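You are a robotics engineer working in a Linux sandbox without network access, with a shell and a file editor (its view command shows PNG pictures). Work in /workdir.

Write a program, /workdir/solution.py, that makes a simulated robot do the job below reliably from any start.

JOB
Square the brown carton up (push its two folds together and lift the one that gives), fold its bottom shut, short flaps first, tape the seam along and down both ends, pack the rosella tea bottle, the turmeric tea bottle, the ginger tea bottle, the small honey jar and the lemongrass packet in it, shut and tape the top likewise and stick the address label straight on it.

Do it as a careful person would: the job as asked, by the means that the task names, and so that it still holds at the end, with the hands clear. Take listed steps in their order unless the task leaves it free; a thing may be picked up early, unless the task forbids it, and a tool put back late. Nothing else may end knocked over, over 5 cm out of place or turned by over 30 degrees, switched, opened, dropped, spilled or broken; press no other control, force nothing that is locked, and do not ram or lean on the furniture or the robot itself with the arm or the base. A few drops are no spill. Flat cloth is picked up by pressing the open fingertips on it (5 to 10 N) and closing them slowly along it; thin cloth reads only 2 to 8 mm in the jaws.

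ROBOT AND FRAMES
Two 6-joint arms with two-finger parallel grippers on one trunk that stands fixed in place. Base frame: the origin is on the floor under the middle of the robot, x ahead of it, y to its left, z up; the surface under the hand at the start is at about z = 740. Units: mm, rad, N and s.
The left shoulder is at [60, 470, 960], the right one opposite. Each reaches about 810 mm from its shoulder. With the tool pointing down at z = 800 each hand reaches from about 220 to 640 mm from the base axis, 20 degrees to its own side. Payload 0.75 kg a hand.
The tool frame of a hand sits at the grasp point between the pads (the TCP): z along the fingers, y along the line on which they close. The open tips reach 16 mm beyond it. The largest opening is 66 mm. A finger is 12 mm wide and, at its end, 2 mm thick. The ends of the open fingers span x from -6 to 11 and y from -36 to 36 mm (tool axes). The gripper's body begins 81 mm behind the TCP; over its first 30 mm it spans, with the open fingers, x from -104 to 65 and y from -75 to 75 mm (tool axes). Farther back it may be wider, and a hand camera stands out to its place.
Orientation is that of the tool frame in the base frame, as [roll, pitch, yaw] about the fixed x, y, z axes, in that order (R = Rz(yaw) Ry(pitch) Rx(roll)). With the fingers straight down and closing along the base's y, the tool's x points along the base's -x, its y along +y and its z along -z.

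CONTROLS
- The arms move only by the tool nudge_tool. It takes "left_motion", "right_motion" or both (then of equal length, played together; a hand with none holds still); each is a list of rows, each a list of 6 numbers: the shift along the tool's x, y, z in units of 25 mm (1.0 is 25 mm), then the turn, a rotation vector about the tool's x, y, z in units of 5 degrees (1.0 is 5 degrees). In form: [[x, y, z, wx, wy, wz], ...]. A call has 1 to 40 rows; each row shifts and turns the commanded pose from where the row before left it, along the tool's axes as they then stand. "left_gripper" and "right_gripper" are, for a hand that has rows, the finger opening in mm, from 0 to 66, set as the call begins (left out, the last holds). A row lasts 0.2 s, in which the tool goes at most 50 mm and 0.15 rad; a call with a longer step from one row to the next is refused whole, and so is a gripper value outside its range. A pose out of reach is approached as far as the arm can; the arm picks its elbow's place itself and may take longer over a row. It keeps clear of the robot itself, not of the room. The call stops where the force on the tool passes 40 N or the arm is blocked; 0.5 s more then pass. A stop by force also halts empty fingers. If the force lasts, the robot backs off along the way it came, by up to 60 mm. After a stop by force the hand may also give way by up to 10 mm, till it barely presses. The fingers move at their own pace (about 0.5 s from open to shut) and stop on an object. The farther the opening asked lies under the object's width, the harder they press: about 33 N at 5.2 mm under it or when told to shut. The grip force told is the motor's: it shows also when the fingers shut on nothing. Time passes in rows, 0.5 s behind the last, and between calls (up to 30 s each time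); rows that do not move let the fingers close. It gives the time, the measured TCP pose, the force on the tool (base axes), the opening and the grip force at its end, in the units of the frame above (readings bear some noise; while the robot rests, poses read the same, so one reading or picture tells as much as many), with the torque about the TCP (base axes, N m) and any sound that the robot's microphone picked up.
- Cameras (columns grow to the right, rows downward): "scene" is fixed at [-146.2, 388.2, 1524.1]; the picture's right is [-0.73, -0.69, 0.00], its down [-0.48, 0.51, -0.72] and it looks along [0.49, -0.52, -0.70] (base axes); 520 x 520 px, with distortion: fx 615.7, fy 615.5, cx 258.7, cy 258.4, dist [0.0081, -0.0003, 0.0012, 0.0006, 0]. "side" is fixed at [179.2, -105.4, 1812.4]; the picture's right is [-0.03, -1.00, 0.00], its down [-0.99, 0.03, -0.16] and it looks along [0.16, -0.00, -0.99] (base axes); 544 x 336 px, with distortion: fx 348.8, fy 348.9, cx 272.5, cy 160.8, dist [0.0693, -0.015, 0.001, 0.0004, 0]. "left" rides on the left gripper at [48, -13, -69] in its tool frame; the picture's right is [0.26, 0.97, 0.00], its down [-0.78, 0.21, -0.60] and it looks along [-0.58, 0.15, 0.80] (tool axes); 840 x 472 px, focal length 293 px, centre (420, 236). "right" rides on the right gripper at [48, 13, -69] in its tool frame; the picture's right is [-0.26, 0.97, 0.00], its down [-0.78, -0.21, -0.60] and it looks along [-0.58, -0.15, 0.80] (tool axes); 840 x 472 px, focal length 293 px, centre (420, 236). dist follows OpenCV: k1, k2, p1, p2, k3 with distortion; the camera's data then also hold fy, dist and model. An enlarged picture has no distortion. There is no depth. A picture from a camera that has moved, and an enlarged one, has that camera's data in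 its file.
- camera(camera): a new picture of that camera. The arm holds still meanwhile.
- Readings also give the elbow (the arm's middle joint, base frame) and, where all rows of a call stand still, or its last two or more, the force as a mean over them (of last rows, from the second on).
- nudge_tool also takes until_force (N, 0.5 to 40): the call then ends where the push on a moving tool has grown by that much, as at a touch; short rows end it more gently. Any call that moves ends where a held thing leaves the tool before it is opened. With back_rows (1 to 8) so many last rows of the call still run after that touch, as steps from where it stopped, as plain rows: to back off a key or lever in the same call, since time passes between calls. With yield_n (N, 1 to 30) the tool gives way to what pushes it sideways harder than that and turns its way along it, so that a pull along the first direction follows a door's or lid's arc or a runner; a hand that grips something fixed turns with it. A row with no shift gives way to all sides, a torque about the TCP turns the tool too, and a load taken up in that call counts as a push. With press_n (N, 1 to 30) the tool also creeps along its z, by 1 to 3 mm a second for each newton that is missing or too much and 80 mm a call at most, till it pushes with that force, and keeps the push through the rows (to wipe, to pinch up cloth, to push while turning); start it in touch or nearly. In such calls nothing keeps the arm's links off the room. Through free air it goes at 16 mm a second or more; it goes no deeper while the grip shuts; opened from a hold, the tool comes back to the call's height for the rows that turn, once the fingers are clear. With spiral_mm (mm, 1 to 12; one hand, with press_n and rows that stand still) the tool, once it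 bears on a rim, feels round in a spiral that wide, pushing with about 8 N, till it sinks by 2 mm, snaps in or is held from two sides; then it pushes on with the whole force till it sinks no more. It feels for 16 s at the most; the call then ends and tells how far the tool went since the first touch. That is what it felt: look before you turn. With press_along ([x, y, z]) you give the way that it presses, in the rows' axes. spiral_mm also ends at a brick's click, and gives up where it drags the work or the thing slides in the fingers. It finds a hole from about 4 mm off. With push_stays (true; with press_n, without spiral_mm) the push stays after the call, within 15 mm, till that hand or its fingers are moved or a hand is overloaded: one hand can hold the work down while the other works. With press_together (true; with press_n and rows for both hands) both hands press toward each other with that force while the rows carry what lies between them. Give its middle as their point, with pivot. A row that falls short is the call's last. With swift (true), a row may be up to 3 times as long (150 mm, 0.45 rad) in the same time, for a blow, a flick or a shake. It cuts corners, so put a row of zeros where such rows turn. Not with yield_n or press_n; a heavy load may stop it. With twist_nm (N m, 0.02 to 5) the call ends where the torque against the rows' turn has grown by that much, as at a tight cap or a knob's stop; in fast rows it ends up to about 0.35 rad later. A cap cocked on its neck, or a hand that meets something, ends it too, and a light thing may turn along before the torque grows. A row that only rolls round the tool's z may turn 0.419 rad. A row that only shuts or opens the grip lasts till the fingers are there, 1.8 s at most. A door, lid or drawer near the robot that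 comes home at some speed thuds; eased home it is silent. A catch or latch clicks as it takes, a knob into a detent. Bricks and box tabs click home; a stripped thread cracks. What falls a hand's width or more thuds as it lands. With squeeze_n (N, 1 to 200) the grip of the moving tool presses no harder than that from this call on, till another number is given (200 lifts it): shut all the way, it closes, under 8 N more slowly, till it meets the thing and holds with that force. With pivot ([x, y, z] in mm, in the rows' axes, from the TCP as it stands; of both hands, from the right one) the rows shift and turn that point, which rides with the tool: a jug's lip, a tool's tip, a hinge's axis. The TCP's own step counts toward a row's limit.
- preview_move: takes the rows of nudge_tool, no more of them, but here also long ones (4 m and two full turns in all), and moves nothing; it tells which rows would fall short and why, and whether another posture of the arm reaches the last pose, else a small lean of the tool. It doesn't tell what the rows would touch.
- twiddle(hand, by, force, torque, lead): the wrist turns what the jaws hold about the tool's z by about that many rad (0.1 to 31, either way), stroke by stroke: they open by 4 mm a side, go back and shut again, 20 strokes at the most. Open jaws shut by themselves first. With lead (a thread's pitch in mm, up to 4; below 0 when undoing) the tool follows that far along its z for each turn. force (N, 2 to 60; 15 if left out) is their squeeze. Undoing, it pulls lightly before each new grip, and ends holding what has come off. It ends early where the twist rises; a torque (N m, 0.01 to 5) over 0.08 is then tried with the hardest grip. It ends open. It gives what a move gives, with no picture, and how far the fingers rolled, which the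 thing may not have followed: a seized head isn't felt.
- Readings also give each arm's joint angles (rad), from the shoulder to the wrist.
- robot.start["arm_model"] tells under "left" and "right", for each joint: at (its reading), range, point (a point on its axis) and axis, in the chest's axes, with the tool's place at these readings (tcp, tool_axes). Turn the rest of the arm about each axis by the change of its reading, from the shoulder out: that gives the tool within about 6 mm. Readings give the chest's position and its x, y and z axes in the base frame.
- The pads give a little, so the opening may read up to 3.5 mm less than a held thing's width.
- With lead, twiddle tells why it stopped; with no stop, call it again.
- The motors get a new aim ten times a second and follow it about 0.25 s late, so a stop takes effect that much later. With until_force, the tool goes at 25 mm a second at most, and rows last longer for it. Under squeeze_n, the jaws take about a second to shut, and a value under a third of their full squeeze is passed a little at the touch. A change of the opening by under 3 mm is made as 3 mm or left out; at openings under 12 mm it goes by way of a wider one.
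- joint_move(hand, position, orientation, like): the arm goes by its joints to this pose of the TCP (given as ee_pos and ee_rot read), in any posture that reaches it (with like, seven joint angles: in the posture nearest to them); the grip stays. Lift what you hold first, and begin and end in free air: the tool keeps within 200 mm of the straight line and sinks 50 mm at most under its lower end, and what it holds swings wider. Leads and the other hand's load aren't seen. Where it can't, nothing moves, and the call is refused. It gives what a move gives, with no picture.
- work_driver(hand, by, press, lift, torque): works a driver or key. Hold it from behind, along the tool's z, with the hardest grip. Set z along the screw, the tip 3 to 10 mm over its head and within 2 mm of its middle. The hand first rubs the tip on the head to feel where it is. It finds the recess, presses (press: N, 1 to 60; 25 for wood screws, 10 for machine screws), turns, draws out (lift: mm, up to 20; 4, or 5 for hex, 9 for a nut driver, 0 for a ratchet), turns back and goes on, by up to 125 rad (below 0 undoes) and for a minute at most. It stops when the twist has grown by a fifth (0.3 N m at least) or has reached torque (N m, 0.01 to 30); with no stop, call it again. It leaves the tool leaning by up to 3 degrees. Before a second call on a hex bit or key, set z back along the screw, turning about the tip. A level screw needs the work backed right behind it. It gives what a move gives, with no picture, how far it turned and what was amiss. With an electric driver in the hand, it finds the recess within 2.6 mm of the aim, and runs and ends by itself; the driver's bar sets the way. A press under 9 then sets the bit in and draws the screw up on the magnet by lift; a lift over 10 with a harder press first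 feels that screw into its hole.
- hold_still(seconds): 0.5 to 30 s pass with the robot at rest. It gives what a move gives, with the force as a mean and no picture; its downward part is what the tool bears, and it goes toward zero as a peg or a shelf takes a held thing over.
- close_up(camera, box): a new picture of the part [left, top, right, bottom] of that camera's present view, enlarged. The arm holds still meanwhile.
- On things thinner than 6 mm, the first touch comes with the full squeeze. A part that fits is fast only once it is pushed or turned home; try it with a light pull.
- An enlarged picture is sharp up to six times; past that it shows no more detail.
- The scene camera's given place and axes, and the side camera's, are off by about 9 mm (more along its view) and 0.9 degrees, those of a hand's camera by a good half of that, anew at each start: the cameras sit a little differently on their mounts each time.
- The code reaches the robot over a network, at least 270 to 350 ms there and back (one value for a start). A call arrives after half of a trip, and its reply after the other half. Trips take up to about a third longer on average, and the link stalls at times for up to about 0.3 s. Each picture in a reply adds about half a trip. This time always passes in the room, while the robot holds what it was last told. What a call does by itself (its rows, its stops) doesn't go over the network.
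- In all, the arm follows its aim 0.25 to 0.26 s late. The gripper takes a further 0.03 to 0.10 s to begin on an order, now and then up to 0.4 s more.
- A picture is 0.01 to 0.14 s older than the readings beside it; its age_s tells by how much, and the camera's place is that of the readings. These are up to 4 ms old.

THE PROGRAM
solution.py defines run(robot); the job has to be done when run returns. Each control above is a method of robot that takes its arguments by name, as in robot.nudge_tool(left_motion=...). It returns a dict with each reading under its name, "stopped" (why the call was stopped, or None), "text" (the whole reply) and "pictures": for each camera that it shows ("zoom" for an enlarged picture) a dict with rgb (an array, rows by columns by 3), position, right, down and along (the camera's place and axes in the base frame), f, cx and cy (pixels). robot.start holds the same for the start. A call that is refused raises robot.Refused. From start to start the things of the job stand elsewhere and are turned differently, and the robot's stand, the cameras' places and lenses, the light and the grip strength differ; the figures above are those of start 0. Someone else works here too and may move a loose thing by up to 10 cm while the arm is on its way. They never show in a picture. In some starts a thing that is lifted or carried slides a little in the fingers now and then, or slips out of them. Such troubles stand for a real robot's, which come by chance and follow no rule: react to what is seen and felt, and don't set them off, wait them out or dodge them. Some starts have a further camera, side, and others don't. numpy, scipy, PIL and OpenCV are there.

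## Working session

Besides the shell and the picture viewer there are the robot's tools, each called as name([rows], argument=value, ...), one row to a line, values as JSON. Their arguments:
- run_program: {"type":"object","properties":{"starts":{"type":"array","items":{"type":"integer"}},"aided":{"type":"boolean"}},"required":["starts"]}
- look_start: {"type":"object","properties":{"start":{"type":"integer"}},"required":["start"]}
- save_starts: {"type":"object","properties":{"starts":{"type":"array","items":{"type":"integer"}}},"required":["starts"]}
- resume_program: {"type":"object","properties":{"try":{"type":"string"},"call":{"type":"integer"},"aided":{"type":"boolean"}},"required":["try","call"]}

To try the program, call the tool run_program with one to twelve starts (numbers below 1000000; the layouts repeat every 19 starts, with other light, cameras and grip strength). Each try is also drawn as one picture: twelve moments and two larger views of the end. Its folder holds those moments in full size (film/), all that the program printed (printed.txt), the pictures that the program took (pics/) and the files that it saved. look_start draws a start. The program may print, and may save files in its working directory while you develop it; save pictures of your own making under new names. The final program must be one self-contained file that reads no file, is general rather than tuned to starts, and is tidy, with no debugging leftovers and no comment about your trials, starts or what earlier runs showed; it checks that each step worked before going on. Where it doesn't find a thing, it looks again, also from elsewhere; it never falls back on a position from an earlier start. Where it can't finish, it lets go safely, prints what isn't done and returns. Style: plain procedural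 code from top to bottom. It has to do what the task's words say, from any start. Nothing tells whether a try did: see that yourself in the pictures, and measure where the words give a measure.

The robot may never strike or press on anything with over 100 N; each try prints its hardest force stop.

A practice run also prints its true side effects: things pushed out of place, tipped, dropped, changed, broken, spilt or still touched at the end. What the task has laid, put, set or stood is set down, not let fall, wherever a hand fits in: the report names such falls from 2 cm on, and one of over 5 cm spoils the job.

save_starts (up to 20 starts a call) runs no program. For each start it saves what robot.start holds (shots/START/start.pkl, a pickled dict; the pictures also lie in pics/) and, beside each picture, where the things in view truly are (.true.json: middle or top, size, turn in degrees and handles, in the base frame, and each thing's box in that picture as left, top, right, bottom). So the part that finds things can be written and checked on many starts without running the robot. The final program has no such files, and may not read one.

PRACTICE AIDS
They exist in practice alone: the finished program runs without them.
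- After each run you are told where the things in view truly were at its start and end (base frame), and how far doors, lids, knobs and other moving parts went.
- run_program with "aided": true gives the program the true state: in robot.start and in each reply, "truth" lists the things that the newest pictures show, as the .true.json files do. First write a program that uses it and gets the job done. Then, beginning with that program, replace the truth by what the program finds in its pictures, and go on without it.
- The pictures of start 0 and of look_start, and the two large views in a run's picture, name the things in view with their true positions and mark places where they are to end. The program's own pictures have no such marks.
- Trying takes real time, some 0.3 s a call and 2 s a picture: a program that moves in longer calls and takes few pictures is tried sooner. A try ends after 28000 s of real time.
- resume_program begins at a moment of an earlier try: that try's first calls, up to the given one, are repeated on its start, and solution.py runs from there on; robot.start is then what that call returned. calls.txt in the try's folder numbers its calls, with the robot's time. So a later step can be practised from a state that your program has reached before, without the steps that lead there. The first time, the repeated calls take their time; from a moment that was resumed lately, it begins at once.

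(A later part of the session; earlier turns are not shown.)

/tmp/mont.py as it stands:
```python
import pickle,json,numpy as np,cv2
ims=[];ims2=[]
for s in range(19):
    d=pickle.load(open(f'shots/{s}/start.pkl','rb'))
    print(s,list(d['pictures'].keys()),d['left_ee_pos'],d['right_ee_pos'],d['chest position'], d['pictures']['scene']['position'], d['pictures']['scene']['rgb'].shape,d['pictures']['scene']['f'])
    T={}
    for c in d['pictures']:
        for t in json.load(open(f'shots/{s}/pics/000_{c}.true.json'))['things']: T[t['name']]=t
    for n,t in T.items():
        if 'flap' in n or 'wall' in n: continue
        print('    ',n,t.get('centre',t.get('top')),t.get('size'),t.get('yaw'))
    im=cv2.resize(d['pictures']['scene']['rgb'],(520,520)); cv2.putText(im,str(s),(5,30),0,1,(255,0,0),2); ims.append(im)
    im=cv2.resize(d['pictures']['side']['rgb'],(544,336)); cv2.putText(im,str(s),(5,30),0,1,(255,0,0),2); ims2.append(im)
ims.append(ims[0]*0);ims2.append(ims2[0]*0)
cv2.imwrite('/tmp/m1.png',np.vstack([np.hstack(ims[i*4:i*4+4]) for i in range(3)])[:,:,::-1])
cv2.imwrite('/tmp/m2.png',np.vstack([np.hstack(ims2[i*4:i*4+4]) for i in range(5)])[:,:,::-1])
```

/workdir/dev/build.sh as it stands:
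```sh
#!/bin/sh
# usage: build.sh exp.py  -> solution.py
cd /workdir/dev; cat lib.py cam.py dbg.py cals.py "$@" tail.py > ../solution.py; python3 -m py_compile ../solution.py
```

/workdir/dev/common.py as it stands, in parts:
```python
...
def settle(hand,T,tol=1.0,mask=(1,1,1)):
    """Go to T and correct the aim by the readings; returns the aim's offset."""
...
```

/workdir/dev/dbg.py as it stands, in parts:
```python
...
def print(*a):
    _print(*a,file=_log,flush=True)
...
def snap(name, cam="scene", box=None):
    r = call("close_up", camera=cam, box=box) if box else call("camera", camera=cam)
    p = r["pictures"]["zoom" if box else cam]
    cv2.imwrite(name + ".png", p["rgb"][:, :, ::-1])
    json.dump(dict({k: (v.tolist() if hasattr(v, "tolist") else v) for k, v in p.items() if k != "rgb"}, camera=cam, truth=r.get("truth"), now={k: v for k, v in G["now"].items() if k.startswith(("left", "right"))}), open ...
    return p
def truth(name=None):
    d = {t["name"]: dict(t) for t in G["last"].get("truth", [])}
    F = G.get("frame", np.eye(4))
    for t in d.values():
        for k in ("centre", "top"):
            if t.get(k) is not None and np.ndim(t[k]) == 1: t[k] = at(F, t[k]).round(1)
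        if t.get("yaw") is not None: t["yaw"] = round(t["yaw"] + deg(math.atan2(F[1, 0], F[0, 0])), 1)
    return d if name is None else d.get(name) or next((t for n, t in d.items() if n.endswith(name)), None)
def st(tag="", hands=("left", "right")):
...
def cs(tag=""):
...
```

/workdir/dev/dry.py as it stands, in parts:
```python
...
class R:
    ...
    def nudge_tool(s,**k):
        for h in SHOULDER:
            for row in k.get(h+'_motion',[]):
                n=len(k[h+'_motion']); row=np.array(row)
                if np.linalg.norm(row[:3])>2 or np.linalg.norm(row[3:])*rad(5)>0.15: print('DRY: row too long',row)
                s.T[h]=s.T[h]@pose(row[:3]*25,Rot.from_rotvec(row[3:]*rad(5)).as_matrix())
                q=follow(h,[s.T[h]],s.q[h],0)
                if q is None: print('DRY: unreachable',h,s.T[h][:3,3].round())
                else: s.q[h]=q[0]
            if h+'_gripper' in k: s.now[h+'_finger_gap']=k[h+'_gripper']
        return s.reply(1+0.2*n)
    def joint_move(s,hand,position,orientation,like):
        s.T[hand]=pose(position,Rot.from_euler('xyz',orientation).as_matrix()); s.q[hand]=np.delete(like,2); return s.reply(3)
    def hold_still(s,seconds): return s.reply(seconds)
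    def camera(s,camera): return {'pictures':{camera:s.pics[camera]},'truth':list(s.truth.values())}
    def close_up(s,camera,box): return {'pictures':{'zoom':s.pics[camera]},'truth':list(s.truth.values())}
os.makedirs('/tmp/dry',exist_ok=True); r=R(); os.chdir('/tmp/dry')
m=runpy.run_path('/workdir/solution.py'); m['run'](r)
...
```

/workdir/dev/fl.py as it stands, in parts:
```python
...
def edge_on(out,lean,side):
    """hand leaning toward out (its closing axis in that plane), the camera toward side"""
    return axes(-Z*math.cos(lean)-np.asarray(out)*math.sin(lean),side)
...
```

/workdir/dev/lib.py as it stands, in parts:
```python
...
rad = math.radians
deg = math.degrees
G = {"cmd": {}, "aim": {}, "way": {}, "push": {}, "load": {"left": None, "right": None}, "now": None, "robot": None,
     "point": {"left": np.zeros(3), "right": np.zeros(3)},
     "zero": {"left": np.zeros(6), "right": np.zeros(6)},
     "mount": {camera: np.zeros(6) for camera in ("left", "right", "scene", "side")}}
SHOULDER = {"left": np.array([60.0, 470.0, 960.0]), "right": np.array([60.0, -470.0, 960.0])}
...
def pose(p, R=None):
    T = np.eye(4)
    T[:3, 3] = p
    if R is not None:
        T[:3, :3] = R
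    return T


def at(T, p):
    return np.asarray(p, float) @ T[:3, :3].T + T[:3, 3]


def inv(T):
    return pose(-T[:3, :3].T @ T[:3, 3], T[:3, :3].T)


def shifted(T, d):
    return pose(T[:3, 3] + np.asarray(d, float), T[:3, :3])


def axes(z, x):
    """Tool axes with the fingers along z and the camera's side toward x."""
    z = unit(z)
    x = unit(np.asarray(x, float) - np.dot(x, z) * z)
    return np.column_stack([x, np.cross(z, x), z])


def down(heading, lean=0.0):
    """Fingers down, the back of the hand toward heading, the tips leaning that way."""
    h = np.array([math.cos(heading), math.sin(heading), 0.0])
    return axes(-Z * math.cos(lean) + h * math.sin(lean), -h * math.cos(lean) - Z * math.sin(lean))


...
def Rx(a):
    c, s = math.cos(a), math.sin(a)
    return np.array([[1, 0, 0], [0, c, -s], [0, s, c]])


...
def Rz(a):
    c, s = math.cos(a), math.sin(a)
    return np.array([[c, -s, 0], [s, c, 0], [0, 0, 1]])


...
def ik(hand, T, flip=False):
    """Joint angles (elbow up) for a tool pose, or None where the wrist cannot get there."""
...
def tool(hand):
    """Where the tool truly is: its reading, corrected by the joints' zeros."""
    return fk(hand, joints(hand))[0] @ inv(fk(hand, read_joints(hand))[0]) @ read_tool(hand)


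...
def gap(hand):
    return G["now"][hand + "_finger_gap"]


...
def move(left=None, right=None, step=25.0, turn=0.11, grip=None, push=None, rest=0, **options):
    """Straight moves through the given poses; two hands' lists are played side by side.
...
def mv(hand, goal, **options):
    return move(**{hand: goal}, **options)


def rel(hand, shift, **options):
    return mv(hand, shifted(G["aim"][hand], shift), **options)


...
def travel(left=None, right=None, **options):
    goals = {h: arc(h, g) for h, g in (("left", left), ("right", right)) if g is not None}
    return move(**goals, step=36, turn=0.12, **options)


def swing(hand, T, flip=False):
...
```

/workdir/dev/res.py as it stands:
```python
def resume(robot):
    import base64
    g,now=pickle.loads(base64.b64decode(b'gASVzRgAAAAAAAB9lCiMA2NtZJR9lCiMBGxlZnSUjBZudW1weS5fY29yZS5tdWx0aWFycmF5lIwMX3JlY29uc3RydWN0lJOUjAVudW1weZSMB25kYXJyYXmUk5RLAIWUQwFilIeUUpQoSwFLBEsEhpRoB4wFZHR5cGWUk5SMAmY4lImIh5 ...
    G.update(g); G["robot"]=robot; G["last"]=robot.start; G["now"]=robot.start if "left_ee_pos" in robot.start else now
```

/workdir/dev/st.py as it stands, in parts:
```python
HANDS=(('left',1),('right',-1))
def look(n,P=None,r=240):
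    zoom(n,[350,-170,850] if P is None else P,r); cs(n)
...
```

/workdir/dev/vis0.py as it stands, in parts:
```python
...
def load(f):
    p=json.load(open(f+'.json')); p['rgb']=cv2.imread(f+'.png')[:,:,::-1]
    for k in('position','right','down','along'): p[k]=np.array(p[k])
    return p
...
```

View /tmp/a.png

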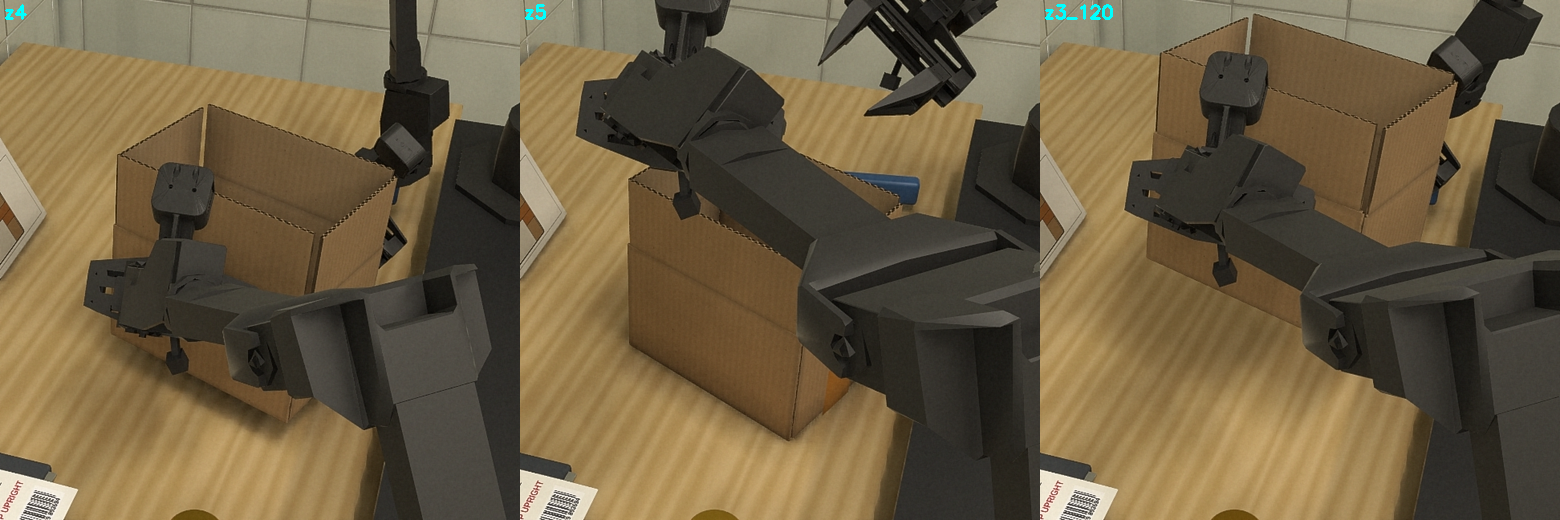

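```bash
cd /workdir/dev; cat > pk.py <<'E'
def TOP(rim=878):
    t=truth('inside'); yaw=(t['yaw']-90+90)%180-90
    if yaw<0: yaw+=180
    return pose([t['top'][0],t['top'][1],rim],Rz(rad(yaw)))
def spread(B,peak=72,r=55,F=4):
    R={'left':Rx(-rad(22))@edge_on(X,rad(15),Y),'right':Rx(-rad(0))@edge_on(-X,rad(10),Y)}
    def P(h,s,phi,clear=0,up=0):
        out=s*X; d=Z*math.cos(phi)+out*math.sin(phi); n=-out*math.cos(phi)+Z*math.sin(phi)
        p=out*76.8+r*d+(2+clear)*n+Z*up; side=-np.sign(R[h][:,1]@out)
        return B@pose(p-R[h]@[2,side*33,15],R[h]),-B[:3,:3]@n
    def go(phis,F,clear=0,up=0,**k):
        Q={h:[P(h,s,rad(p),clear,up) for p in phis] for h,s in HANDS}
        move(**{h:[q[0] for q in Q[h]] for h in Q},push={h:Q[h][-1][1]*F for h in Q},**k); st(f'o{phis[-1]}'); cs()
    swing('right',P('right',-1,0,25,60)[0]); travel(left=P('left',1,0,25,60)[0],grip=66)
    go([0],0,25,grip=66); look('s1',B[:3,3])
    go([0],0,7,step=8); go([10,20],F*.7,step=6); go([30,45],F,step=6); go([60,peak],F,step=6); look('s2',B[:3,3])
    go([55,35],0,step=8); go([20],0,10,60); look('s3',B[:3,3])
def grasp(hand,p,z,R,w,sq=20):
    T=pose([p[0],p[1],z],R)
    travel(**{hand:shifted(T,[0,0,max(60,890-z)])},grip=min(66,w+26))
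    mv(hand,shifted(T,[0,0,25])); off=settle(hand,shifted(T,[0,0,20]),1.5,(1,1,0)); mv(hand,shifted(T,off),step=8)
    rel(hand,[0,0,0],grip=0,rest=6,squeeze_n=sq); st('grip',[hand]); return tool(hand)
GOODS={'small honey jar':(50,64),'lemongrass packet':(45,60),'rosella tea bottle':(39,111),'turmeric tea bottle':(39,111),'ginger tea bottle':(39,111)}
def good(n):
    t=truth(n); print('   ',n,t and (t['centre'],t['yaw'],t['tilt'])); return t
def stage(n,S=(290,75)):
    w,h=GOODS[n]; snap('tmp','side'); t=good(n); p=t['centre']; d=np.array(p)-SHOULDER['left']; hd=math.atan2(d[1],d[0]); hs=rad(-60)
    if 'packet' in n:
        hd=hd+(rad(t['yaw'])-hd+math.pi/2)%math.pi-math.pi/2; hs=rad(67-180)
    z=740+h-(4 if h<100 else 6)
    grasp('left',p,z,down(hd),w)
    rel('left',[0,0,915-z-(111-h)+h-60 if h<100 else 125],step=15); snap('tmp','side'); good(n)
    T=pose([*S,z],down(hs)); travel(left=pose([*S,G['aim']['left'][2,3]],down(hs)))
    mv('left',shifted(T,[0,0,12]),step=15); mv('left',shifted(T,[0,0,-2]),step=4); st('set',['left'])
    rel('left',[0,0,0],grip=min(66,w+20),rest=4); mv('left',shifted(T,[0,0,900-z]))
    travel(left=pose([330,330,950],down(rad(-30))))
def pack(n,B,spot,heading):
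    w,h=GOODS[n]; snap('tmp','side'); t=good(n); p=t['centre']; d=np.array(p)-SHOULDER['right']; hd=math.atan2(d[1],d[0])
    if 'packet' in n: hd=hd+(rad(t['yaw'])-hd+math.pi/2)%math.pi-math.pi/2
    z=740+h-(0 if h<100 else 4); lean=rad(12)
    travel(right=pose([330,-60,1010],down(hd,rad(25))))
    grasp('right',p,z,down(hd,lean),w)
    up=953+h+8
    mv('right',[pose([p[0],p[1],900],down(hd,lean)),pose([p[0]+5,p[1]-35,up],down(hd,rad(22)))],step=15); snap('tmp','side'); good(n)
    R=B[:3,:3]@down(rad(heading),lean); T=pose(np.r_[at(B,[*spot,0])[:2],z+7],R)
    travel(right=shifted(T,[0,0,up-z-7])); mv('right',shifted(T,[0,0,30]),step=12); st('in',['right']); look('p_'+n[:4],B[:3,3])
    mv('right',shifted(T,[0,0,-2]),step=4); st('set',['right']); good(n)
    rel('right',[0,0,0],grip=min(66,gap('right')+14),rest=4); mv('right',shifted(T,[0,0,1000-z]),step=15); snap('tmp','side'); good(n); cs()
E
cat > e32.py <<'E'
def run(robot):
    resume(robot); snap('tmp','side'); print(truth('inside')); B=TOP(); print(B[:3,3],B[:3,0]); cs()
    spread(B)
    travel(left=pose([330,330,950],down(rad(-30)))); snap('tmp','side'); B=TOP(); print(B[:3,3],B[:3,0])
    for n,spot,hd in (('small honey jar',(0,-45),90),('lemongrass packet',(0,45),-90),('turmeric tea bottle',(47,22),0),('ginger tea bottle',(47,-22),0),('rosella tea bottle',(-45,0),0)):
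        stage(n); pack(n,B,spot,hd)
    snap('end','right'); look('z9',B[:3,3])
E
./build.sh common.py sq.py st.py fl.py gun.py tn.py pk.py res.py e32.py; ./dry.py 57 14 210; tail -30 /tmp/dry/log.txt | cut -c1-200
```

```text
dry: calls 25 time 487 | last: ["grasp('right',p,z,down(hd,lean),w)", 'travel(**{hand:shifted(T,[0,0,max(60,890-z)])},grip=min(66,w+26))', 'goals = {h: arc(h, g) for h, g in (("left", left), ("right", right)) if g is not None}', 'raise Trouble(f"the {hand} hand cannot reach {np.round(goal[:3, 3])}")', '<run_path>.Trouble: the right hand cannot reach [316. 139. 890.]'] None
{'name': 'brown carton inside', 'top': array([ 360.6, -156.6,  776. ]), 'size': [208.0, 138.0], 'yaw': 159.8}
[ 360.6 -156.6  878. ] [0.3 0.9 0. ]
 C=[ 334 -236  807] 155.8/90 bb=90.3 bt=0.1 fb=90.2 ft=0.9 lb=90 lw=87.4 rb=90 rw=87.4
o0 t=439 |l [389 -77 944] e=[-0.7 -1.3  4.6] F=[ 2 -2 -5] g=66 |r [ 333 -236  943] e=[-0.2  1.4  1.4] F=[ 1  0 -5] g=66
 C=[ 334 -236  807] 155.8/90 bb=90.3 bt=0.1 fb=90.2 ft=0.9 lb=90 lw=87.4 rb=90 rw=87.4
s1 C=[ 334 -236  807] 155.8/90 bb=90.3 bt=0.1 fb=90.2 ft=0.9 lb=90 lw=87.4 rb=90 rw=87.4
o0 t=441 |l [398 -59 966] e=[ 1.5 -0.1 26.9] F=[ 2 -2 -5] g=66 |r [ 328 -254  950] e=[1.2 0.2 7.7] F=[ 1  0 -5] g=66
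 C=[ 334 -236  807] 155.8/90 bb=90.3 bt=0.1 fb=90.2 ft=0.9 lb=90 lw=87.4 rb=90 rw=87.4
o20 t=443 |l [416 -27 959] e=[11.3  8.  22.1] F=[ 2 -2 -5] g=66 |r [ 319 -281  944] e=[ 1.2 -3.2  4.6] F=[ 1  0 -5] g=66
 C=[ 334 -236  807] 155.8/90 bb=90.3 bt=0.1 fb=90.2 ft=0.9 lb=90 lw=87.4 rb=90 rw=87.4
o45 t=445 |l [423  -6 941] e=[11.2  9.2 16.4] F=[ 2 -2 -5] g=66 |r [ 311 -301  930] e=[ 0.4 -3.7  2.3] F=[ 1  0 -5] g=66
 C=[ 334 -236  807] 155.8/90 bb=90.3 bt=0.1 fb=90.2 ft=0.9 lb=90 lw=87.4 rb=90 rw=87.4
o72 t=447 |l [421   3 902] e=[ 4.5  5.5 -1.3] F=[ 2 -2 -5] g=66 |r [ 305 -313  903] e=[-0.7 -2.4 -2.4] F=[ 1  0 -5] g=66
 C=[ 334 -236  807] 155.8/90 bb=90.3 bt=0.1 fb=90.2 ft=0.9 lb=90 lw=87.4 rb=90 rw=87.4
s2 C=[ 334 -236  807] 155.8/90 bb=90.3 bt=0.1 fb=90.2 ft=0.9 lb=90 lw=87.4 rb=90 rw=87.4
o35 t=449 |l [410 -26 940] e=[ 0.8 -3.3  9.4] F=[ 2 -2 -5] g=66 |r [ 316 -288  938] e=[2.9 2.3 4.7] F=[ 1  0 -5] g=66
 C=[ 334 -236  807] 155.8/90 bb=90.3 bt=0.1 fb=90.2 ft=0.9 lb=90 lw=87.4 rb=90 rw=87.4
o20 t=451 |l [ 402  -46 1010] e=[-0.1 -2.   9.7] F=[ 2 -2 -5] g=66 |r [ 323 -268 1014] e=[ 1.4  1.5 11.2] F=[ 1  0 -5] g=66
 C=[ 334 -236  807] 155.8/90 bb=90.3 bt=0.1 fb=90.2 ft=0.9 lb=90 lw=87.4 rb=90 rw=87.4
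s3 C=[ 334 -236  807] 155.8/90 bb=90.3 bt=0.1 fb=90.2 ft=0.9 lb=90 lw=87.4 rb=90 rw=87.4
[ 360.6 -156.6  878. ] [0.3 0.9 0. ]
    small honey jar (array([316.2, 138.8, 772. ]), 88.8, 0)
grip t=467 |l [316 143 802] e=[ 1.5 -0.7  2. ] F=[ 2 -2 -5] g=0
    small honey jar (array([316.2, 138.8, 772. ]), 88.8, 0)
set t=474 |l [290  73 801] e=[-0.5 -2.1  2.5] F=[ 2 -2 -5] g=0
    small honey jar (array([316.2, 138.8, 772. ]), 88.8, 0)
["grasp('right',p,z,down(hd,lean),w)", 'travel(**{hand:shifted(T,[0,0,max(60,890-z)])},grip=min(66,w+26))', 'goals = {h: arc(h, g) for h, g in (("left", left), ("right", right)) if g is not None}', 'r
```

```bash
cd /workdir/dev; python3 - <<'E'
s=open('dry.py').read()
s=s.replace("""            if h+'_gripper' in k: s.now[h+'_finger_gap']=k[h+'_gripper']
""","""            if h+'_gripper' in k:
                s.now[h+'_finger_gap']=k[h+'_gripper']; s.held=getattr(s,'held',{}); s.held.pop(h,None)
                for nm,t in s.truth.items():
                    if k[h+'_gripper']==0 and any(w in nm for w in('bottle','jar','packet')) and np.linalg.norm(np.array(t['centre'][:2])-s.T[h][:2,3])<35:
                        s.held[h]=(nm,inv(s.T[h])@pose(t['centre'],Rz(rad(t['yaw'])))); s.now[h+'_finger_gap']=t['size'][1]-1
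            if h in getattr(s,'held',{}):
                nm,D=s.held[h]; M=s.T[h]@D; s.truth[nm]=dict(s.truth[nm],centre=list(M[:3,3]),yaw=deg(math.atan2(M[1,0],M[0,0])))
""")
open('dry.py','w').write(s)
E
./dry.py 57 14 210; tail -12 /tmp/dry/log.txt | cut -c1-200
```

```text
dry: calls 148 time 766 | last: z9 C=[ 334 -236  807] 155.8/90 bb=90.3 bt=0.1 fb=90.2 ft=0.9 lb=90 lw=87.4 rb=90 rw=87.4
    rosella tea bottle (array([423.6, 280.1, 934.4]), 115.6, 0)
set t=727 |l [289  73 845] e=[-0.6 -1.9  2.5] F=[ 2 -2 -5] g=38
    rosella tea bottle (array([290.7,  67.1, 793.5]), 82.1, 0)
grip t=747 |r [292  64 851] e=[1.8 0.7 3.9] F=[ 1  0 -5] g=38
    rosella tea bottle (array([ 298.8,   43.2, 1042.4]), 82.4, 0)
in t=758 |r [ 346 -199  886] e=[1.3 0.1 1.8] F=[ 1  0 -5] g=38
p_rose C=[ 334 -236  807] 155.8/90 bb=90.3 bt=0.1 fb=90.2 ft=0.9 lb=90 lw=87.4 rb=90 rw=87.4
set t=761 |r [ 347 -199  854] e=[1.4 0.2 1.8] F=[ 1  0 -5] g=38
    rosella tea bottle (array([ 345.6, -192.7,  796.3]), 85.2, 0)
    rosella tea bottle (array([ 345.6, -192.7,  796.3]), 85.2, 0)
 C=[ 334 -236  807] 155.8/90 bb=90.3 bt=0.1 fb=90.2 ft=0.9 lb=90 lw=87.4 rb=90 rw=87.4
z9 C=[ 334 -236  807] 155.8/90 bb=90.3 bt=0.1 fb=90.2 ft=0.9 lb=90 lw=87.4 rb=90 rw=87.4
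```

resume_program(try="057_start14", call=210, aided=true)

```text
start 14: the program ran to its end; ended at 435 s after 2 calls; force stops 0; side effects: none; picture: runs/058_start14/film.png
truly, at the start (base frame, mm): brown carton middle [363.0, -75.0, 742.0], turned -90.0 degrees; rosella tea bottle middle [421.0, 278.0, 795.0], turned 113.0 degrees; brown carton inside top [303.0, -75.0, 818.0], turned -90.0 degrees; turmeric tea bottle middle [247.0, 180.0, 795.0], turned -92.0 degrees; ginger tea bottle middle [251.0, 255.0, 795.0], turned -106.0 degrees; small honey jar middle [316.0, 140.0, 772.0], turned 88.0 degrees; lemongrass packet middle [334.0, 259.0, 770.0], turned 87.0 degrees; address label middle [478.0, 175.0, 815.0], turned -90.0 degrees; brown carton left wall middle [363.0, -40.0, 748.0], turned to 2.0 degrees (shut 90.0, open 0.0); brown carton left bottom flap middle [263.0, -40.0, 748.0], turned to 0.0 degrees (shut 90.0, open 0.0); brown carton front bottom flap middle [259.0, -75.0, 742.0], turned to 0.0 degrees (shut 90.0, open 0.0); brown carton left top flap middle [463.0, -40.0, 748.0], turned to 0.0 degrees (shut 90.0, open 0.0); brown carton front top flap middle [467.0, -75.0, 742.0], turned to 0.0 degrees (shut 90.0, open 0.0); brown carton back wall middle [363.0, -225.0, 751.0], turned to 178.0 degrees (shut 90.0, open 0.0); brown carton back bottom flap middle [259.0, -225.0, 751.0], turned to 0.0 degrees (shut 90.0, open 0.0); brown carton back top flap middle [467.0, -225.0, 751.0], turned to 0.0 degrees (shut 90.0, open 0.0)
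truly, at the end (base frame, mm): brown carton middle [329.0, -235.0, 807.0], turned 155.0 degrees; rosella tea bottle middle [421.0, 278.0, 795.0], turned 113.0 degrees; brown carton inside top [362.0, -166.0, 748.0], turned 155.0 degrees; turmeric tea bottle middle [247.0, 180.0, 795.0], turned -92.0 degrees; ginger tea bottle middle [251.0, 255.0, 795.0], turned -106.0 degrees; small honey jar middle [316.0, 140.0, 772.0], turned 88.0 degrees; lemongrass packet middle [334.0, 259.0, 770.0], turned 87.0 degrees; address label middle [478.0, 175.0, 815.0], turned -90.0 degrees; brown carton front top flap middle [330.0, -235.0, 911.0], turned to 0.9 degrees (shut 90.0, open 0.0); brown carton back top flap middle [389.0, -94.0, 911.0], turned to 0.1 degrees (shut 90.0, open 0.0); brown carton left top flap middle [460.0, -212.0, 907.0], turned to -0.0 degrees (shut 90.0, open 0.0); brown carton right top flap middle [258.0, -117.0, 907.0], turned to 0.0 degrees (shut 90.0, open 0.0); brown carton left wall middle [460.0, -212.0, 807.0], turned to 87.4 degrees (shut 90.0, open 0.0); brown carton right wall middle [258.0, -117.0, 807.0], turned to 87.4 degrees (shut 90.0, open 0.0); brown carton back wall middle [389.0, -94.0, 807.0], turned to 92.6 degrees (shut 90.0, open 0.0); brown carton front bottom flap middle [346.0, -201.0, 742.0], turned to 90.2 degrees (shut 90.0, open 0.0)
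truly, parts that move: brown carton left wall turns from 90 (shut) to 0 (open) degrees: 2 at the start, 2 to 87.4 on the way, 87.4 at the end; brown carton left bottom flap turns from 90 (shut) to 0 (open) degrees: 0 at the start, 0 to 91.1 on the way, 90 at the end; brown carton front bottom flap turns from 90 (shut) to 0 (open) degrees: 0 at the start, 0 to 90.3 on the way, 90.2 at the end; brown carton left top flap turns from 90 (shut) to 0 (open) degrees: 0 at the start, 0 to 0 on the way, -0 at the end; brown carton front top flap turns from 90 (shut) to 0 (open) degrees: 0 at the start, 0 to 1.4 on the way, 0.9 at the end; brown carton back wall turns from 90 (shut) to 0 (open) degrees: 178 at the start, 92.6 to 178 on the way, 92.6 at the end; brown carton back bottom flap turns from 90 (shut) to 0 (open) degrees: 0 at the start, 0 to 90.4 on the way, 90.3 at the end; brown carton back top flap turns from 90 (shut) to 0 (open) degrees: 0 at the start, -0.2 to 0.1 on the way, 0.1 at the end
```

```bash
cd /workdir/dev; ./log | cut -c1-400
```

```text
## /workdir/runs/058_start14
{'name': 'brown carton inside', 'top': array([366.8, -166.5, 748.]), 'size': [208.0, 138.0], 'yaw': 155.8}
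[366.8 -166.5 878.] [0.4 0.9 0.]
 C=[334 -236 807] 155.8/90 bt=0.1 fb=90.2 ft=0.9 lw=87.4 rw=87.4
["swing('right',P('right',-1,0,25,60)[0]); travel(left=P('left',1,0,25,60)[0],grip=66)", 'goals = {h: arc(h, g) for h, g in (("left", left), ("right", right)) if g is not None}', 'raise Trouble(f"the {hand} hand cannot reach {np.round(goal[:3, 3])}")', '<run_path>.Trouble: the left hand cannot reach [402. -88. 999.]'] None
```

```bash
cd /workdir/dev; sed -i "s/R={'left':Rx(-rad(22))@edge_on(X,rad(15),Y)/R={'left':Rx(-rad(30))@edge_on(X,rad(24),Y)/; s/p=out\*76.8+r\*d+(2+clear)\*n+Z\*up;/p=out*76.8+r*d+(2+clear)*n+Z*up+Y*10;/; s/,0,25,60)/,0,25,50)/g" pk.py
./build.sh common.py sq.py st.py fl.py gun.py tn.py pk.py res.py e32.py; ./dry.py 57 14 210; head -5 /tmp/dry/log.txt | cut -c1-200; python3 - <<'E'
from lib import *
B=Rz(rad(66))
def edge_on(out,lean,side): return axes(-Z*math.cos(lean)-np.asarray(out)*math.sin(lean),side)
R=B@Rx(-rad(30))@edge_on(X,rad(24),Y); print(R[:,2]); 
for p in ([402,-88,999],[415,-100,999]):
    print(np.linalg.norm(np.array(p)-199.7*R[:,2]-SHOULDER['left']), ik('left',pose(p,R)))
E
```

```text
dry: calls 142 time 760 | last: z9 C=[ 334 -236  807] 155.8/90 bb=90.3 bt=0.1 fb=90.2 ft=0.9 lb=90 lw=87.4 rb=90 rw=87.4
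{'name': 'brown carton inside', 'top': array([ 360.6, -156.6,  776. ]), 'size': [208.0, 138.0], 'yaw': 159.8}
[ 360.6 -156.6  878. ] [0.3 0.9 0. ]
 C=[ 334 -236  807] 155.8/90 bb=90.3 bt=0.1 fb=90.2 ft=0.9 lb=90 lw=87.4 rb=90 rw=87.4
o0 t=439 |l [381 -74 939] e=[-1.2 -1.5  4.4] F=[ 2 -2 -5] g=66 |r [ 324 -232  943] e=[-0.2  1.4  1.4] F=[ 1  0 -5] g=66
 C=[ 334 -236  807] 155.8/90 bb=90.3 bt=0.1 fb=90.2 ft=0.9 lb=90 lw=87.4 rb=90 rw=87.4
[ 0.25184795 -0.55735862 -0.79115357]
568.7139980928793 [0.99229336 0.67107514 0.90177242 0.11829352 0.91978505 0.41955434]
584.8535357560678 [0.98444221 0.76813251 0.72611349 0.11756557 0.99876363 0.42133058]
```

resume_program(try="057_start14", call=210, aided=true)

```text
start 14: the program ran to its end; ended at 782 s after 177 calls; force stops 3, the hardest at 58 N; side effects: ginger tea bottle was let fall 4 cm into its place; picture: runs/059_start14/film.png
truly, at the start (base frame, mm): brown carton middle [363.0, -75.0, 742.0], turned -90.0 degrees; rosella tea bottle middle [421.0, 278.0, 795.0], turned 113.0 degrees; brown carton inside top [303.0, -75.0, 818.0], turned -90.0 degrees; turmeric tea bottle middle [247.0, 180.0, 795.0], turned -92.0 degrees; ginger tea bottle middle [251.0, 255.0, 795.0], turned -106.0 degrees; small honey jar middle [316.0, 140.0, 772.0], turned 88.0 degrees; lemongrass packet middle [334.0, 259.0, 770.0], turned 87.0 degrees; address label middle [478.0, 175.0, 815.0], turned -90.0 degrees; brown carton left wall middle [363.0, -40.0, 748.0], turned to 2.0 degrees (shut 90.0, open 0.0); brown carton left bottom flap middle [263.0, -40.0, 748.0], turned to 0.0 degrees (shut 90.0, open 0.0); brown carton front bottom flap middle [259.0, -75.0, 742.0], turned to 0.0 degrees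 (shut 90.0, open 0.0); brown carton left top flap middle [463.0, -40.0, 748.0], turned to 0.0 degrees (shut 90.0, open 0.0); brown carton front top flap middle [467.0, -75.0, 742.0], turned to 0.0 degrees (shut 90.0, open 0.0); brown carton back wall middle [363.0, -225.0, 751.0], turned to 178.0 degrees (shut 90.0, open 0.0); brown carton back bottom flap middle [259.0, -225.0, 751.0], turned to 0.0 degrees (shut 90.0, open 0.0); brown carton back top flap middle [467.0, -225.0, 751.0], turned to 0.0 degrees (shut 90.0, open 0.0)
truly, at the end (base frame, mm): brown carton middle [312.0, -237.0, 807.0], turned 156.0 degrees; rosella tea bottle middle [331.0, -223.0, 799.0], turned 80.0 degrees; turmeric tea bottle middle [352.0, -111.0, 799.0], turned -115.0 degrees; ginger tea bottle middle [355.0, -97.0, 910.0], turned -135.0 degrees; small honey jar middle [370.0, 54.0, 772.0], turned 78.0 degrees; lemongrass packet middle [318.0, -158.0, 776.0], turned -23.0 degrees; address label middle [478.0, 175.0, 815.0], turned -90.0 degrees; brown carton front top flap middle [303.0, -256.0, 905.0], turned to -32.6 degrees (shut 90.0, open 0.0); brown carton left top flap middle [451.0, -215.0, 906.0], turned to -15.1 degrees (shut 90.0, open 0.0); brown carton right top flap middle [237.0, -120.0, 907.0], turned to -1.5 degrees (shut 90.0, open 0.0); brown carton back top flap middle [375.0, -79.0, 907.0], turned to -26.5 degrees (shut 90.0, open 0.0); brown carton left wall middle [442.0, -211.0, 807.0], turned to 87.4 degrees (shut 90.0, open 0.0); brown carton back wall middle [368.0, -94.0, 807.0], turned to 92.6 degrees (shut 90.0, open 0.0); brown carton right wall middle [238.0, -120.0, 807.0], turned to 87.4 degrees (shut 90.0, open 0.0); brown carton front bottom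 flap middle [327.0, -202.0, 742.0], turned to 90.1 degrees (shut 90.0, open 0.0); brown carton left bottom flap middle [407.0, -197.0, 746.0], turned to 89.9 degrees (shut 90.0, open 0.0)
truly, parts that move: brown carton left wall turns from 90 (shut) to 0 (open) degrees: 2 at the start, 2 to 87.4 on the way, 87.4 at the end; brown carton left bottom flap turns from 90 (shut) to 0 (open) degrees: 0 at the start, 0 to 90 on the way, 89.9 at the end; brown carton front bottom flap turns from 90 (shut) to 0 (open) degrees: 0 at the start, 0 to 90.2 on the way, 90.1 at the end; brown carton left top flap turns from 90 (shut) to 0 (open) degrees: 0 at the start, -35.4 to 0 on the way, -15.1 at the end; brown carton front top flap turns from 90 (shut) to 0 (open) degrees: 0 at the start, -66.3 to 0.9 on the way, -32.6 at the end; brown carton back wall turns from 90 (shut) to 0 (open) degrees: 178 at the start, 92.6 to 178 on the way, 92.6 at the end; brown carton back bottom flap turns from 90 (shut) to 0 (open) degrees: 0 at the start, 0 to 90.3 on the way, 90.2 at the end; brown carton back top flap turns from 90 (shut) to 0 (open) degrees: 0 at the start, -57.6 to 0.1 on the way, -26.5 at the end
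```

```bash
cd /workdir/dev; ./log | cut -c1-220; ./mont.py -c 4 -w 400 s1 s2 s3 p_smal p_lemo p_turm p_rose z9
```

```text
## /workdir/runs/059_start14
{'name': 'brown carton inside', 'top': array([366.8, -166.5, 748.]), 'size': [208.0, 138.0], 'yaw': 155.8}
[366.8 -166.5 878.] [0.4 0.9 0.]
 C=[334 -236 807] 155.8/90 bt=0.1 fb=90.2 ft=0.9 lw=87.4 rw=87.4
o0 t=440 |l [395 -87 950] e=[0.5 -2.6 15.4] F=[0 -2 3] g=66 |r [325 -241 944] e=[0.2 -0.1 1.7] F=[0 1 3] g=66
 C=[334 -236 807] 155.8/90 bt=0.1 fb=90.2 ft=0.9 lw=87.4 rw=87.4
s1 C=[334 -236 807] 155.8/90 bt=0.1 fb=90.2 ft=0.9 lw=87.4 rw=87.4
o0 t=443 |l [403 -71 950] e=[0.9 -3.2 16.2] F=[8 -14 -1] g=66 |r [317 -257 943] e=[0. -0.1 1.3] F=[5 4 0] g=66
 C=[334 -236 807] 155.8/90 bt=0.1 fb=90.2 ft=0.9 lw=87.4 rw=87.4
o20 t=444 |l [408 -51 948] e=[-4.4 -6.9 16.1] F=[6 -16 0] g=66 |r [306 -278 940] e=[-1.2 3.2 1.1] F=[6 8 0] g=66
 C=[331 -239 807] 156.8/90 bt=-13 fb=90.2 ft=-12 lw=87.4 rw=87.4
o45 t=446 |l [415 -35 941] e=[-5.5 -9.1 21.9] F=[2 -10 5] g=66 |r [298 -297 930] e=[-0.5 2.9 3.1] F=[4 6 8] g=66
 C=[330 -239 807] 156.8/90 bt=-27.4 fb=90.2 ft=-34.5 lw=87.4 rw=87.4
o72 t=448 |l [427 -19 911] e=[0. -5.9 13.] F=[-1 -1 8] g=66 |r [292 -312 906] e=[-0.7 0.4 -0.3] F=[0 2 8] g=66
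 C=[330 -239 807] 156.8/90 bb=90.3 bt=-57.5 fb=90.2 ft=-65.9 rw=87.4
s2 C=[330 -239 807] 156.8/90 bb=90.3 bt=-57.6 fb=90.2 ft=-66.3 rw=87.4
o35 t=451 |l [418 -36 939] e=[0.6 -2.9 13.5] F=[-6 9 -1] g=66 |r [301 -294 934] e=[-0.5 -1.2 0.9] F=[-4 -3 -1] g=66
 C=[331 -238 807] 156.8/90 bt=-28.7 fb=90.2 ft=-32.6 lw=87.4 rw=87.4
o20 t=452 |l [407 -54 1007] e=[-1.5 -0.7 12.3] F=[-5 9 -3] g=66 |r [310 -274 1002] e=[-1. -1.4 -0.8] F=[2 1 -3] g=66
 C=[331 -238 807] 156.8/90 bt=-27.9 fb=90.2 ft=-32.6 lw=87.4 rw=87.4
s3 C=[331 -238 807] 156.8/90 bt=-27.9 fb=90.2 ft=-32.6 lw=87.4 rw=87.4
[360.8 -167.6 878.] [0.4 0.9 0.]
 small honey jar (array([316.2, 138.8, 772.]), 88.8, 0)
grip t=470 |l [318 139 808] e=[4.1 -5.5 7.6] F=[-2 1 3] g=45
 small honey jar (array([314.2, 141.7, 844.]), 88.8, 0)
set t=477 |l [293 69 807] e=[2.6 -6.3 9.4] F=[1 -2 6] g=45
 small honey jar (array([291.3, 67.4, 772.]), 80.8, 0)
grip t=503 |r [294 67 802] e=[0.1 0.1 -2.2] F=[0 -2 2] g=0
 small honey jar (array([371.5, 53.6, 772.]), 78.8, 0)
in t=517 |r [427 -188 879] e=[0. 0. 0.] F=[-2 -2 5] g=0 STOP stopped in row 16 (right hand): the force on the tool passed its limit at 46 N (the readin
p_smal C=[334 -240 813] 157.8/90 bb=90.3 bt=-26.3 fb=90.2 ft=-32.5 lb=90 lt=-7.6 lw=87.4
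set t=521 |r [441 -194 865] e=[0. 0. 0.] F=[0 -1 7] g=0 STOP stopped in row 16 (right hand): the force on the tool passed its limit at 58 N (the readin
 small honey jar (array([371.5, 53.6, 772.]), 78.8, 0)
 small honey jar (array([371.5, 53.6, 772.]), 78.8, 0)
 C=[324 -236 807] 156.8/90 bt=-26.3 ft=-32.4 lb=90 lt=-15.2 lw=87.4 rt=-0.1 rw=87.4
 lemongrass packet (array([332.5, 258. , 770.]), 87.8, 0)
grip t=540 |l [331 258 793] e=[-1.3 -0.2 -3.] F=[0 -2 2] g=43
 lemongrass packet (array([325.4, 259.9, 838.]), 88.8, 0)
set t=548 |l [288 75 793] e=[-1.8 -0.2 -1.3] F=[2 -2 10] g=43
 lemongrass packet (array([285.2, 75.3, 770.]), 67.8, 0)
grip t=574 |r [283 74 788] e=[-5.3 -1.1 -12.4] F=[0 -2 1] g=43
 lemongrass packet (array([288.6, 48.4, 996.]), 66.8, 10)
in t=586 |r [315 -150 832] e=[-4.6 -0.1 -5.1] F=[1 1 3] g=43
p_lemo C=[319 -233 807] 157.8/90 bb=90.3 bt=-26.3 fb=90.2 ft=-32.4 rb=90 rt=-1.5 rw=87.4
set t=590 |r [315 -150 802] e=[-4.8 0.1 -2.7] F=[1 2 9] g=43
 lemongrass packet (array([319.6, -153.2, 784.]), -24.1, 1)
 lemongrass packet (array([322.6, -155.2, 776.]), -22.1, 4)
 C=[319 -233 807] 157.8/90 bb=90.2 bt=-26.3 ft=-32.4 lt=-15.1 lw=87.4 rb=89.9 rt=-1.5 rw=87.4
 turmeric tea bottle (array([246.6, 177.7, 795.]), -91.2, 0)
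grip t=606 |l [246 178 842] e=[-0.3 0.8 -2.8] F=[1 1 6] g=29
 turmeric tea bottle (array([243.7, 176.7, 920.]), -91.2, 1)
set t=615 |l [289 75 843] e=[-0.7 0.4 -0.3] F=[0 0 6] g=28
 turmeric tea bottle (array([290.2, 73.4, 795.]), -93.2, 0)
grip t=639 |r [288 72 839] e=[-5.7 0.3 -8.1] F=[0 0 6] g=33
 turmeric tea bottle (array([295.5, 53.5, 1020.]), -91.2, 12)
in t=650 |r [355 -117 878] e=[-3.6 -0.8 -5.8] F=[1 0 1] g=28
p_turm C=[319 -233 807] 157.8/90 bb=90.2 bt=-26.3 ft=-32.4 lt=-15.1 lw=87.4 rb=89.9 rt=-1.5 rw=87.4
set t=653 |r [355 -117 847] e=[-4. -1.4 -5.4] F=[0 0 4] g=28
 turmeric tea bottle (array([356.9, -111.6, 800.]), -92.2, 2)
 turmeric tea bottle (array([359.9, -107.6, 799.]), -103.2, 0)
 C=[319 -233 807] 157.8/90 bb=90.2 bt=-26.3 ft=-32.4 lt=-15.1 lw=87.4 rb=89.9 rt=-1.5 rw=87.4
 ginger tea bottle (array([249.5, 252.8, 795.]), -105.2, 0)
grip t=668 |l [249 253 843] e=[-0.4 0.5 -2.2] F=[-1 0 5] g=28
 ginger tea bottle (array([245.5, 251.7, 919.]), -105.2, 0)
set t=678 |l [289 76 842] e=[-0.9 0.5 -0.6] F=[1 -3 12] g=28
 ginger tea bottle (array([288.2, 73.4, 795.]), -116.2, 0)
grip t=698 |r [288 73 837] e=[-5.2 -0. -10.4] F=[2 4 2] g=37
 ginger tea bottle (array([288.5, 53.4, 1015.]), -118.2, 10)
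in t=709 |r [395 -133 877] e=[-4.5 -0.2 -7.] F=[1 0 2] g=28
p_ging C=[319 -233 807] 157.8/90 bb=90.2 bt=-26.3 fb=90.2 ft=-32.4 lb=89.9 lt=-15.1 lw=87.4 rt=-1.5
set t=712 |r [396 -129 855] e=[-3.5 3.6 3.5] F=[-1 1 14] g=28
 ginger tea bottle (array([393.2, -126.1, 804.]), -120.2, 7)
 ginger tea bottle (array([391.1, -125.1, 953.]), -118.2, 1)
 C=[319 -233 807] 157.8/90 bb=90.2 bt=-26.3 ft=-32.4 lb=89.9 lt=-15.1 lw=87.4 rt=-1.5 rw=87.4
 rosella tea bottle (array([419.2, 278.3, 795.]), 113.8, 0)
grip t=728 |l [419 278 842] e=[-1.5 1.5 -3.] F=[-1 2 4] g=29
 rosella tea bottle (array([418.1, 279.3, 918.]), 113.8, 1)
set t=739 |l [290 76 843] e=[-0.1 1.3 0.] F=[1 -1 9] g=28
 rosella tea bottle (array([291.2, 73.4, 795.]), 81.8, 0)
grip t=758 |r [291 71 840] e=[-4.5 -1. -7.1] F=[-2 -6 6] g=31
 rosella tea bottle (array([296.5, 52.5, 1022.]), 81.8, 11)
in t=770 |r [344 -203 907] e=[0. 0. 0.] F=[-2 -2 4] g=29 STOP stopped in row 16 (right hand): the force on the tool passed its limit at 44 N (the readin
p_rose C=[319 -233 807] 157.8/90 bt=-26.5 fb=90.1 ft=-32.3 lb=89.9 lt=-15.1 lw=87.4 rt=-1.5 rw=87.4
set t=774 |r [342 -210 850] e=[-1.3 -0.7 -2.3] F=[-1 2 4] g=28
 rosella tea bottle (array([342.4, -210.9, 802.]), 80.8, 10)
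 rosella tea bottle (array([336.6, -224. , 799.]), 80.8, 0)
 C=[317 -238 807] 156.8/90 bt=-26.5 fb=90.1 ft=-32.6 lb=89.9 lt=-15.1 lw=87.4 rt=-1.5 rw=87.4
z9 C=[317 -238 807] 156.8/90 bt=-26.5 fb=90.1 ft=-32.6 lb=89.9 lt=-15.1 lw=87.4 rt=-1.5 rw=87.4
['/workdir/runs/059_start14'] 8
```

View /tmp/a.png

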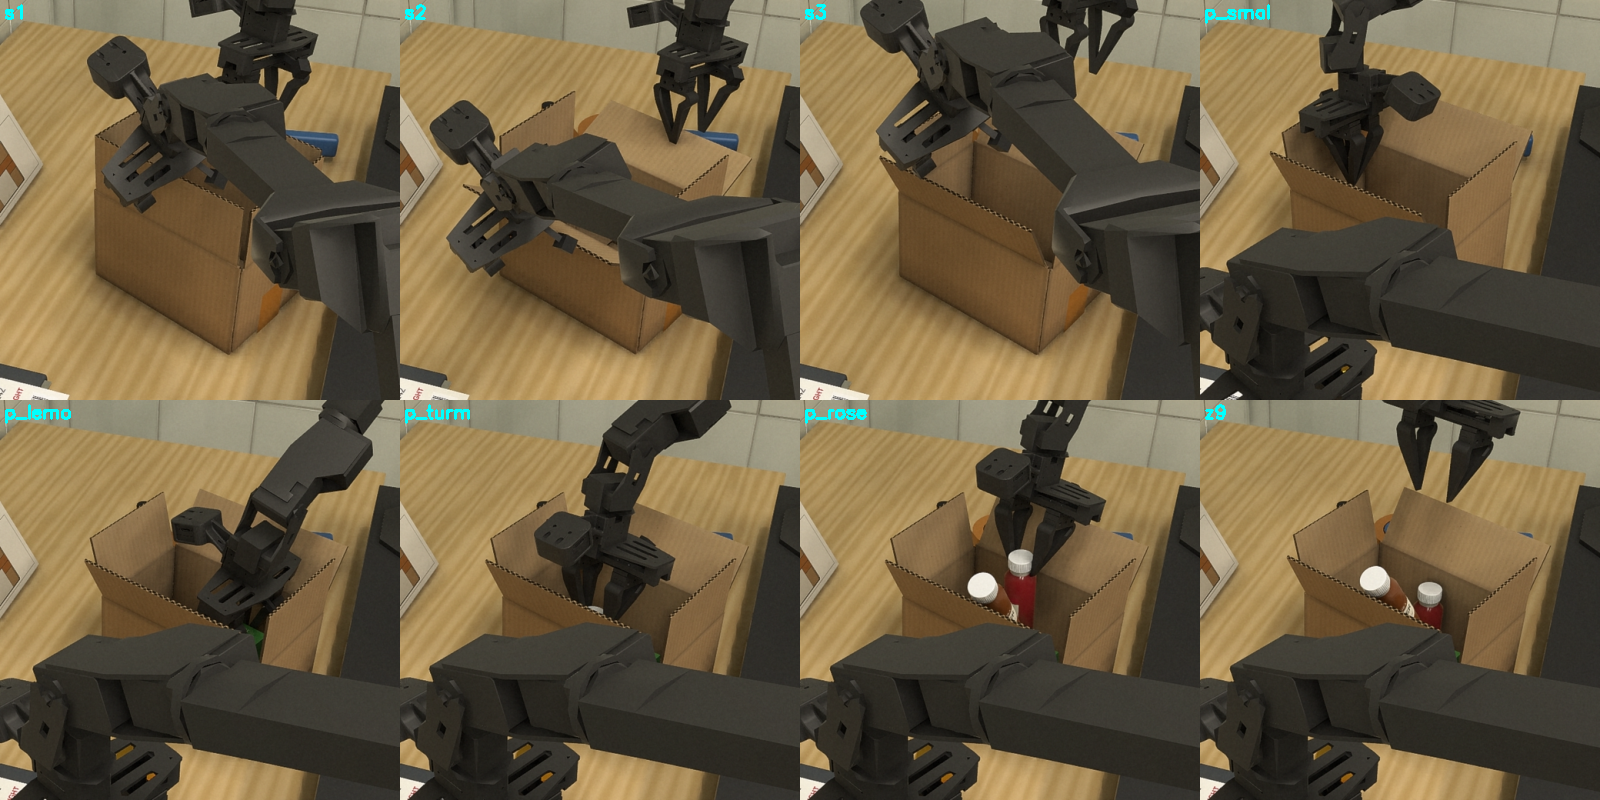

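```bash
cd /workdir/dev; python3 - <<'E'
import pickle,numpy as np
R=pickle.load(open('/workdir/runs/059_start14/rec.pkl','rb'))
last=None
for i,r in enumerate(R[:60]):
    p=r['reply']; t=[t for t in p.get('truth',[]) if 'jar' in t['name']]
    if 25<i<50: print(i,r['name'],p.get('time_s'),np.round(p.get('left_ee_pos',0)),np.round(p.get('right_ee_pos',0)),t and t[0]['centre'],p.get('heard'),np.round(p.get('right_contact_force',0)))
E
sed -n 1,3p /workdir/runs/059_start14/calls.txt; cat /workdir/runs/059_start14/printed.txt | head; grep -n "" /workdir/runs/059_start14/calls.txt | sed -n 222,232p | cut -c1-100
```

```text
26 nudge_tool 475.7 [291.  70. 821.] [ 305. -277. 1002.] [290.0, 70.0, 786.0] None [ 0.  0. -3.]
27 nudge_tool 477.4 [291.  68. 807.] [ 305. -277. 1002.] [290.0, 69.0, 772.0] None [ 1. -0. -4.]
28 nudge_tool 479.4 [291.  69. 806.] [ 305. -277. 1002.] [290.0, 69.0, 772.0] None [ 0.  1. -4.]
29 nudge_tool 481.3 [292.  72. 911.] [ 305. -277. 1002.] [290.0, 69.0, 772.0] None [ 1.  0. -5.]
30 nudge_tool 484.5 [337. 334. 955.] [ 305. -277. 1002.] [290.0, 69.0, 772.0] None [ 1. -0. -4.]
31 camera None 0 0 [290.0, 69.0, 772.0] None 0
32 nudge_tool 491.1 [337. 334. 955.] [ 328.  -65. 1009.] [290.0, 69.0, 772.0] None [-4. -5. -1.]
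33 nudge_tool 493.1 [337. 334. 955.] [287.  62. 890.] [290.0, 69.0, 772.0] None [ -4. -11.  -0.]
34 nudge_tool 494.5 [337. 334. 955.] [288.  63. 828.] [370.0, 54.0, 772.0] None [0. 1. 2.]
35 nudge_tool 495.6 [337. 334. 955.] [288.  63. 823.] [370.0, 54.0, 772.0] None [-0.  1.  3.]
36 nudge_tool 496.6 [337. 334. 955.] [291.  61. 821.] [370.0, 54.0, 772.0] None [-4. -9.  1.]
37 nudge_tool 498.1 [337. 334. 955.] [292.  62. 803.] [370.0, 54.0, 772.0] None [0. 1. 3.]
38 nudge_tool 502.6 [337. 334. 955.] [292.  62. 802.] [370.0, 54.0, 772.0] None [-0. -2.  2.]
39 nudge_tool 506.6 [337. 334. 955.] [ 293.   27. 1025.] [370.0, 54.0, 772.0] None [ 5. 11.  2.]
40 camera None 0 0 [370.0, 54.0, 772.0] None 0
41 nudge_tool 512.3 [337. 334. 955.] [ 396. -190. 1027.] [370.0, 54.0, 772.0] None [ 6.  4. -0.]
42 nudge_tool 516.9 [337. 334. 955.] [ 423. -191.  880.] [370.0, 54.0, 772.0] None [-2. -2.  5.]
43 close_up None 0 0 [370.0, 54.0, 772.0] None 0
44 nudge_tool 521.4 [337. 334. 955.] [ 437. -196.  865.] [370.0, 54.0, 772.0] None [ 0. -1.  7.]
45 nudge_tool 524.3 [337. 334. 955.] [ 440. -197.  867.] [370.0, 54.0, 772.0] None [4. 2. 4.]
46 nudge_tool 527.2 [337. 334. 955.] [ 396. -188. 1004.] [370.0, 54.0, 772.0] None [ 2.  1. -3.]
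47 camera None 0 0 [370.0, 54.0, 772.0] None 0
48 camera None 0 0 [370.0, 54.0, 772.0] None 0
49 nudge_tool 532.1 [332. 262. 888.] [ 396. -187. 1004.] [370.0, 54.0, 772.0] None [ 4.  3. -4.]
1 0.2 s camera
2 2.9 s joint_move
3 6.1 s joint_move
222:222 450.9 s nudge_tool
223:223 452.4 s nudge_tool
224:224 452.8 s close_up
225:225 457.9 s nudge_tool
226:226 458.3 s camera
227:227 458.8 s camera
228:228 461.8 s nudge_tool
229:229 463.3 s nudge_tool
230:230 464.4 s nudge_tool
231:231 465.6 s nudge_tool
232:232 467.0 s nudge_tool
```

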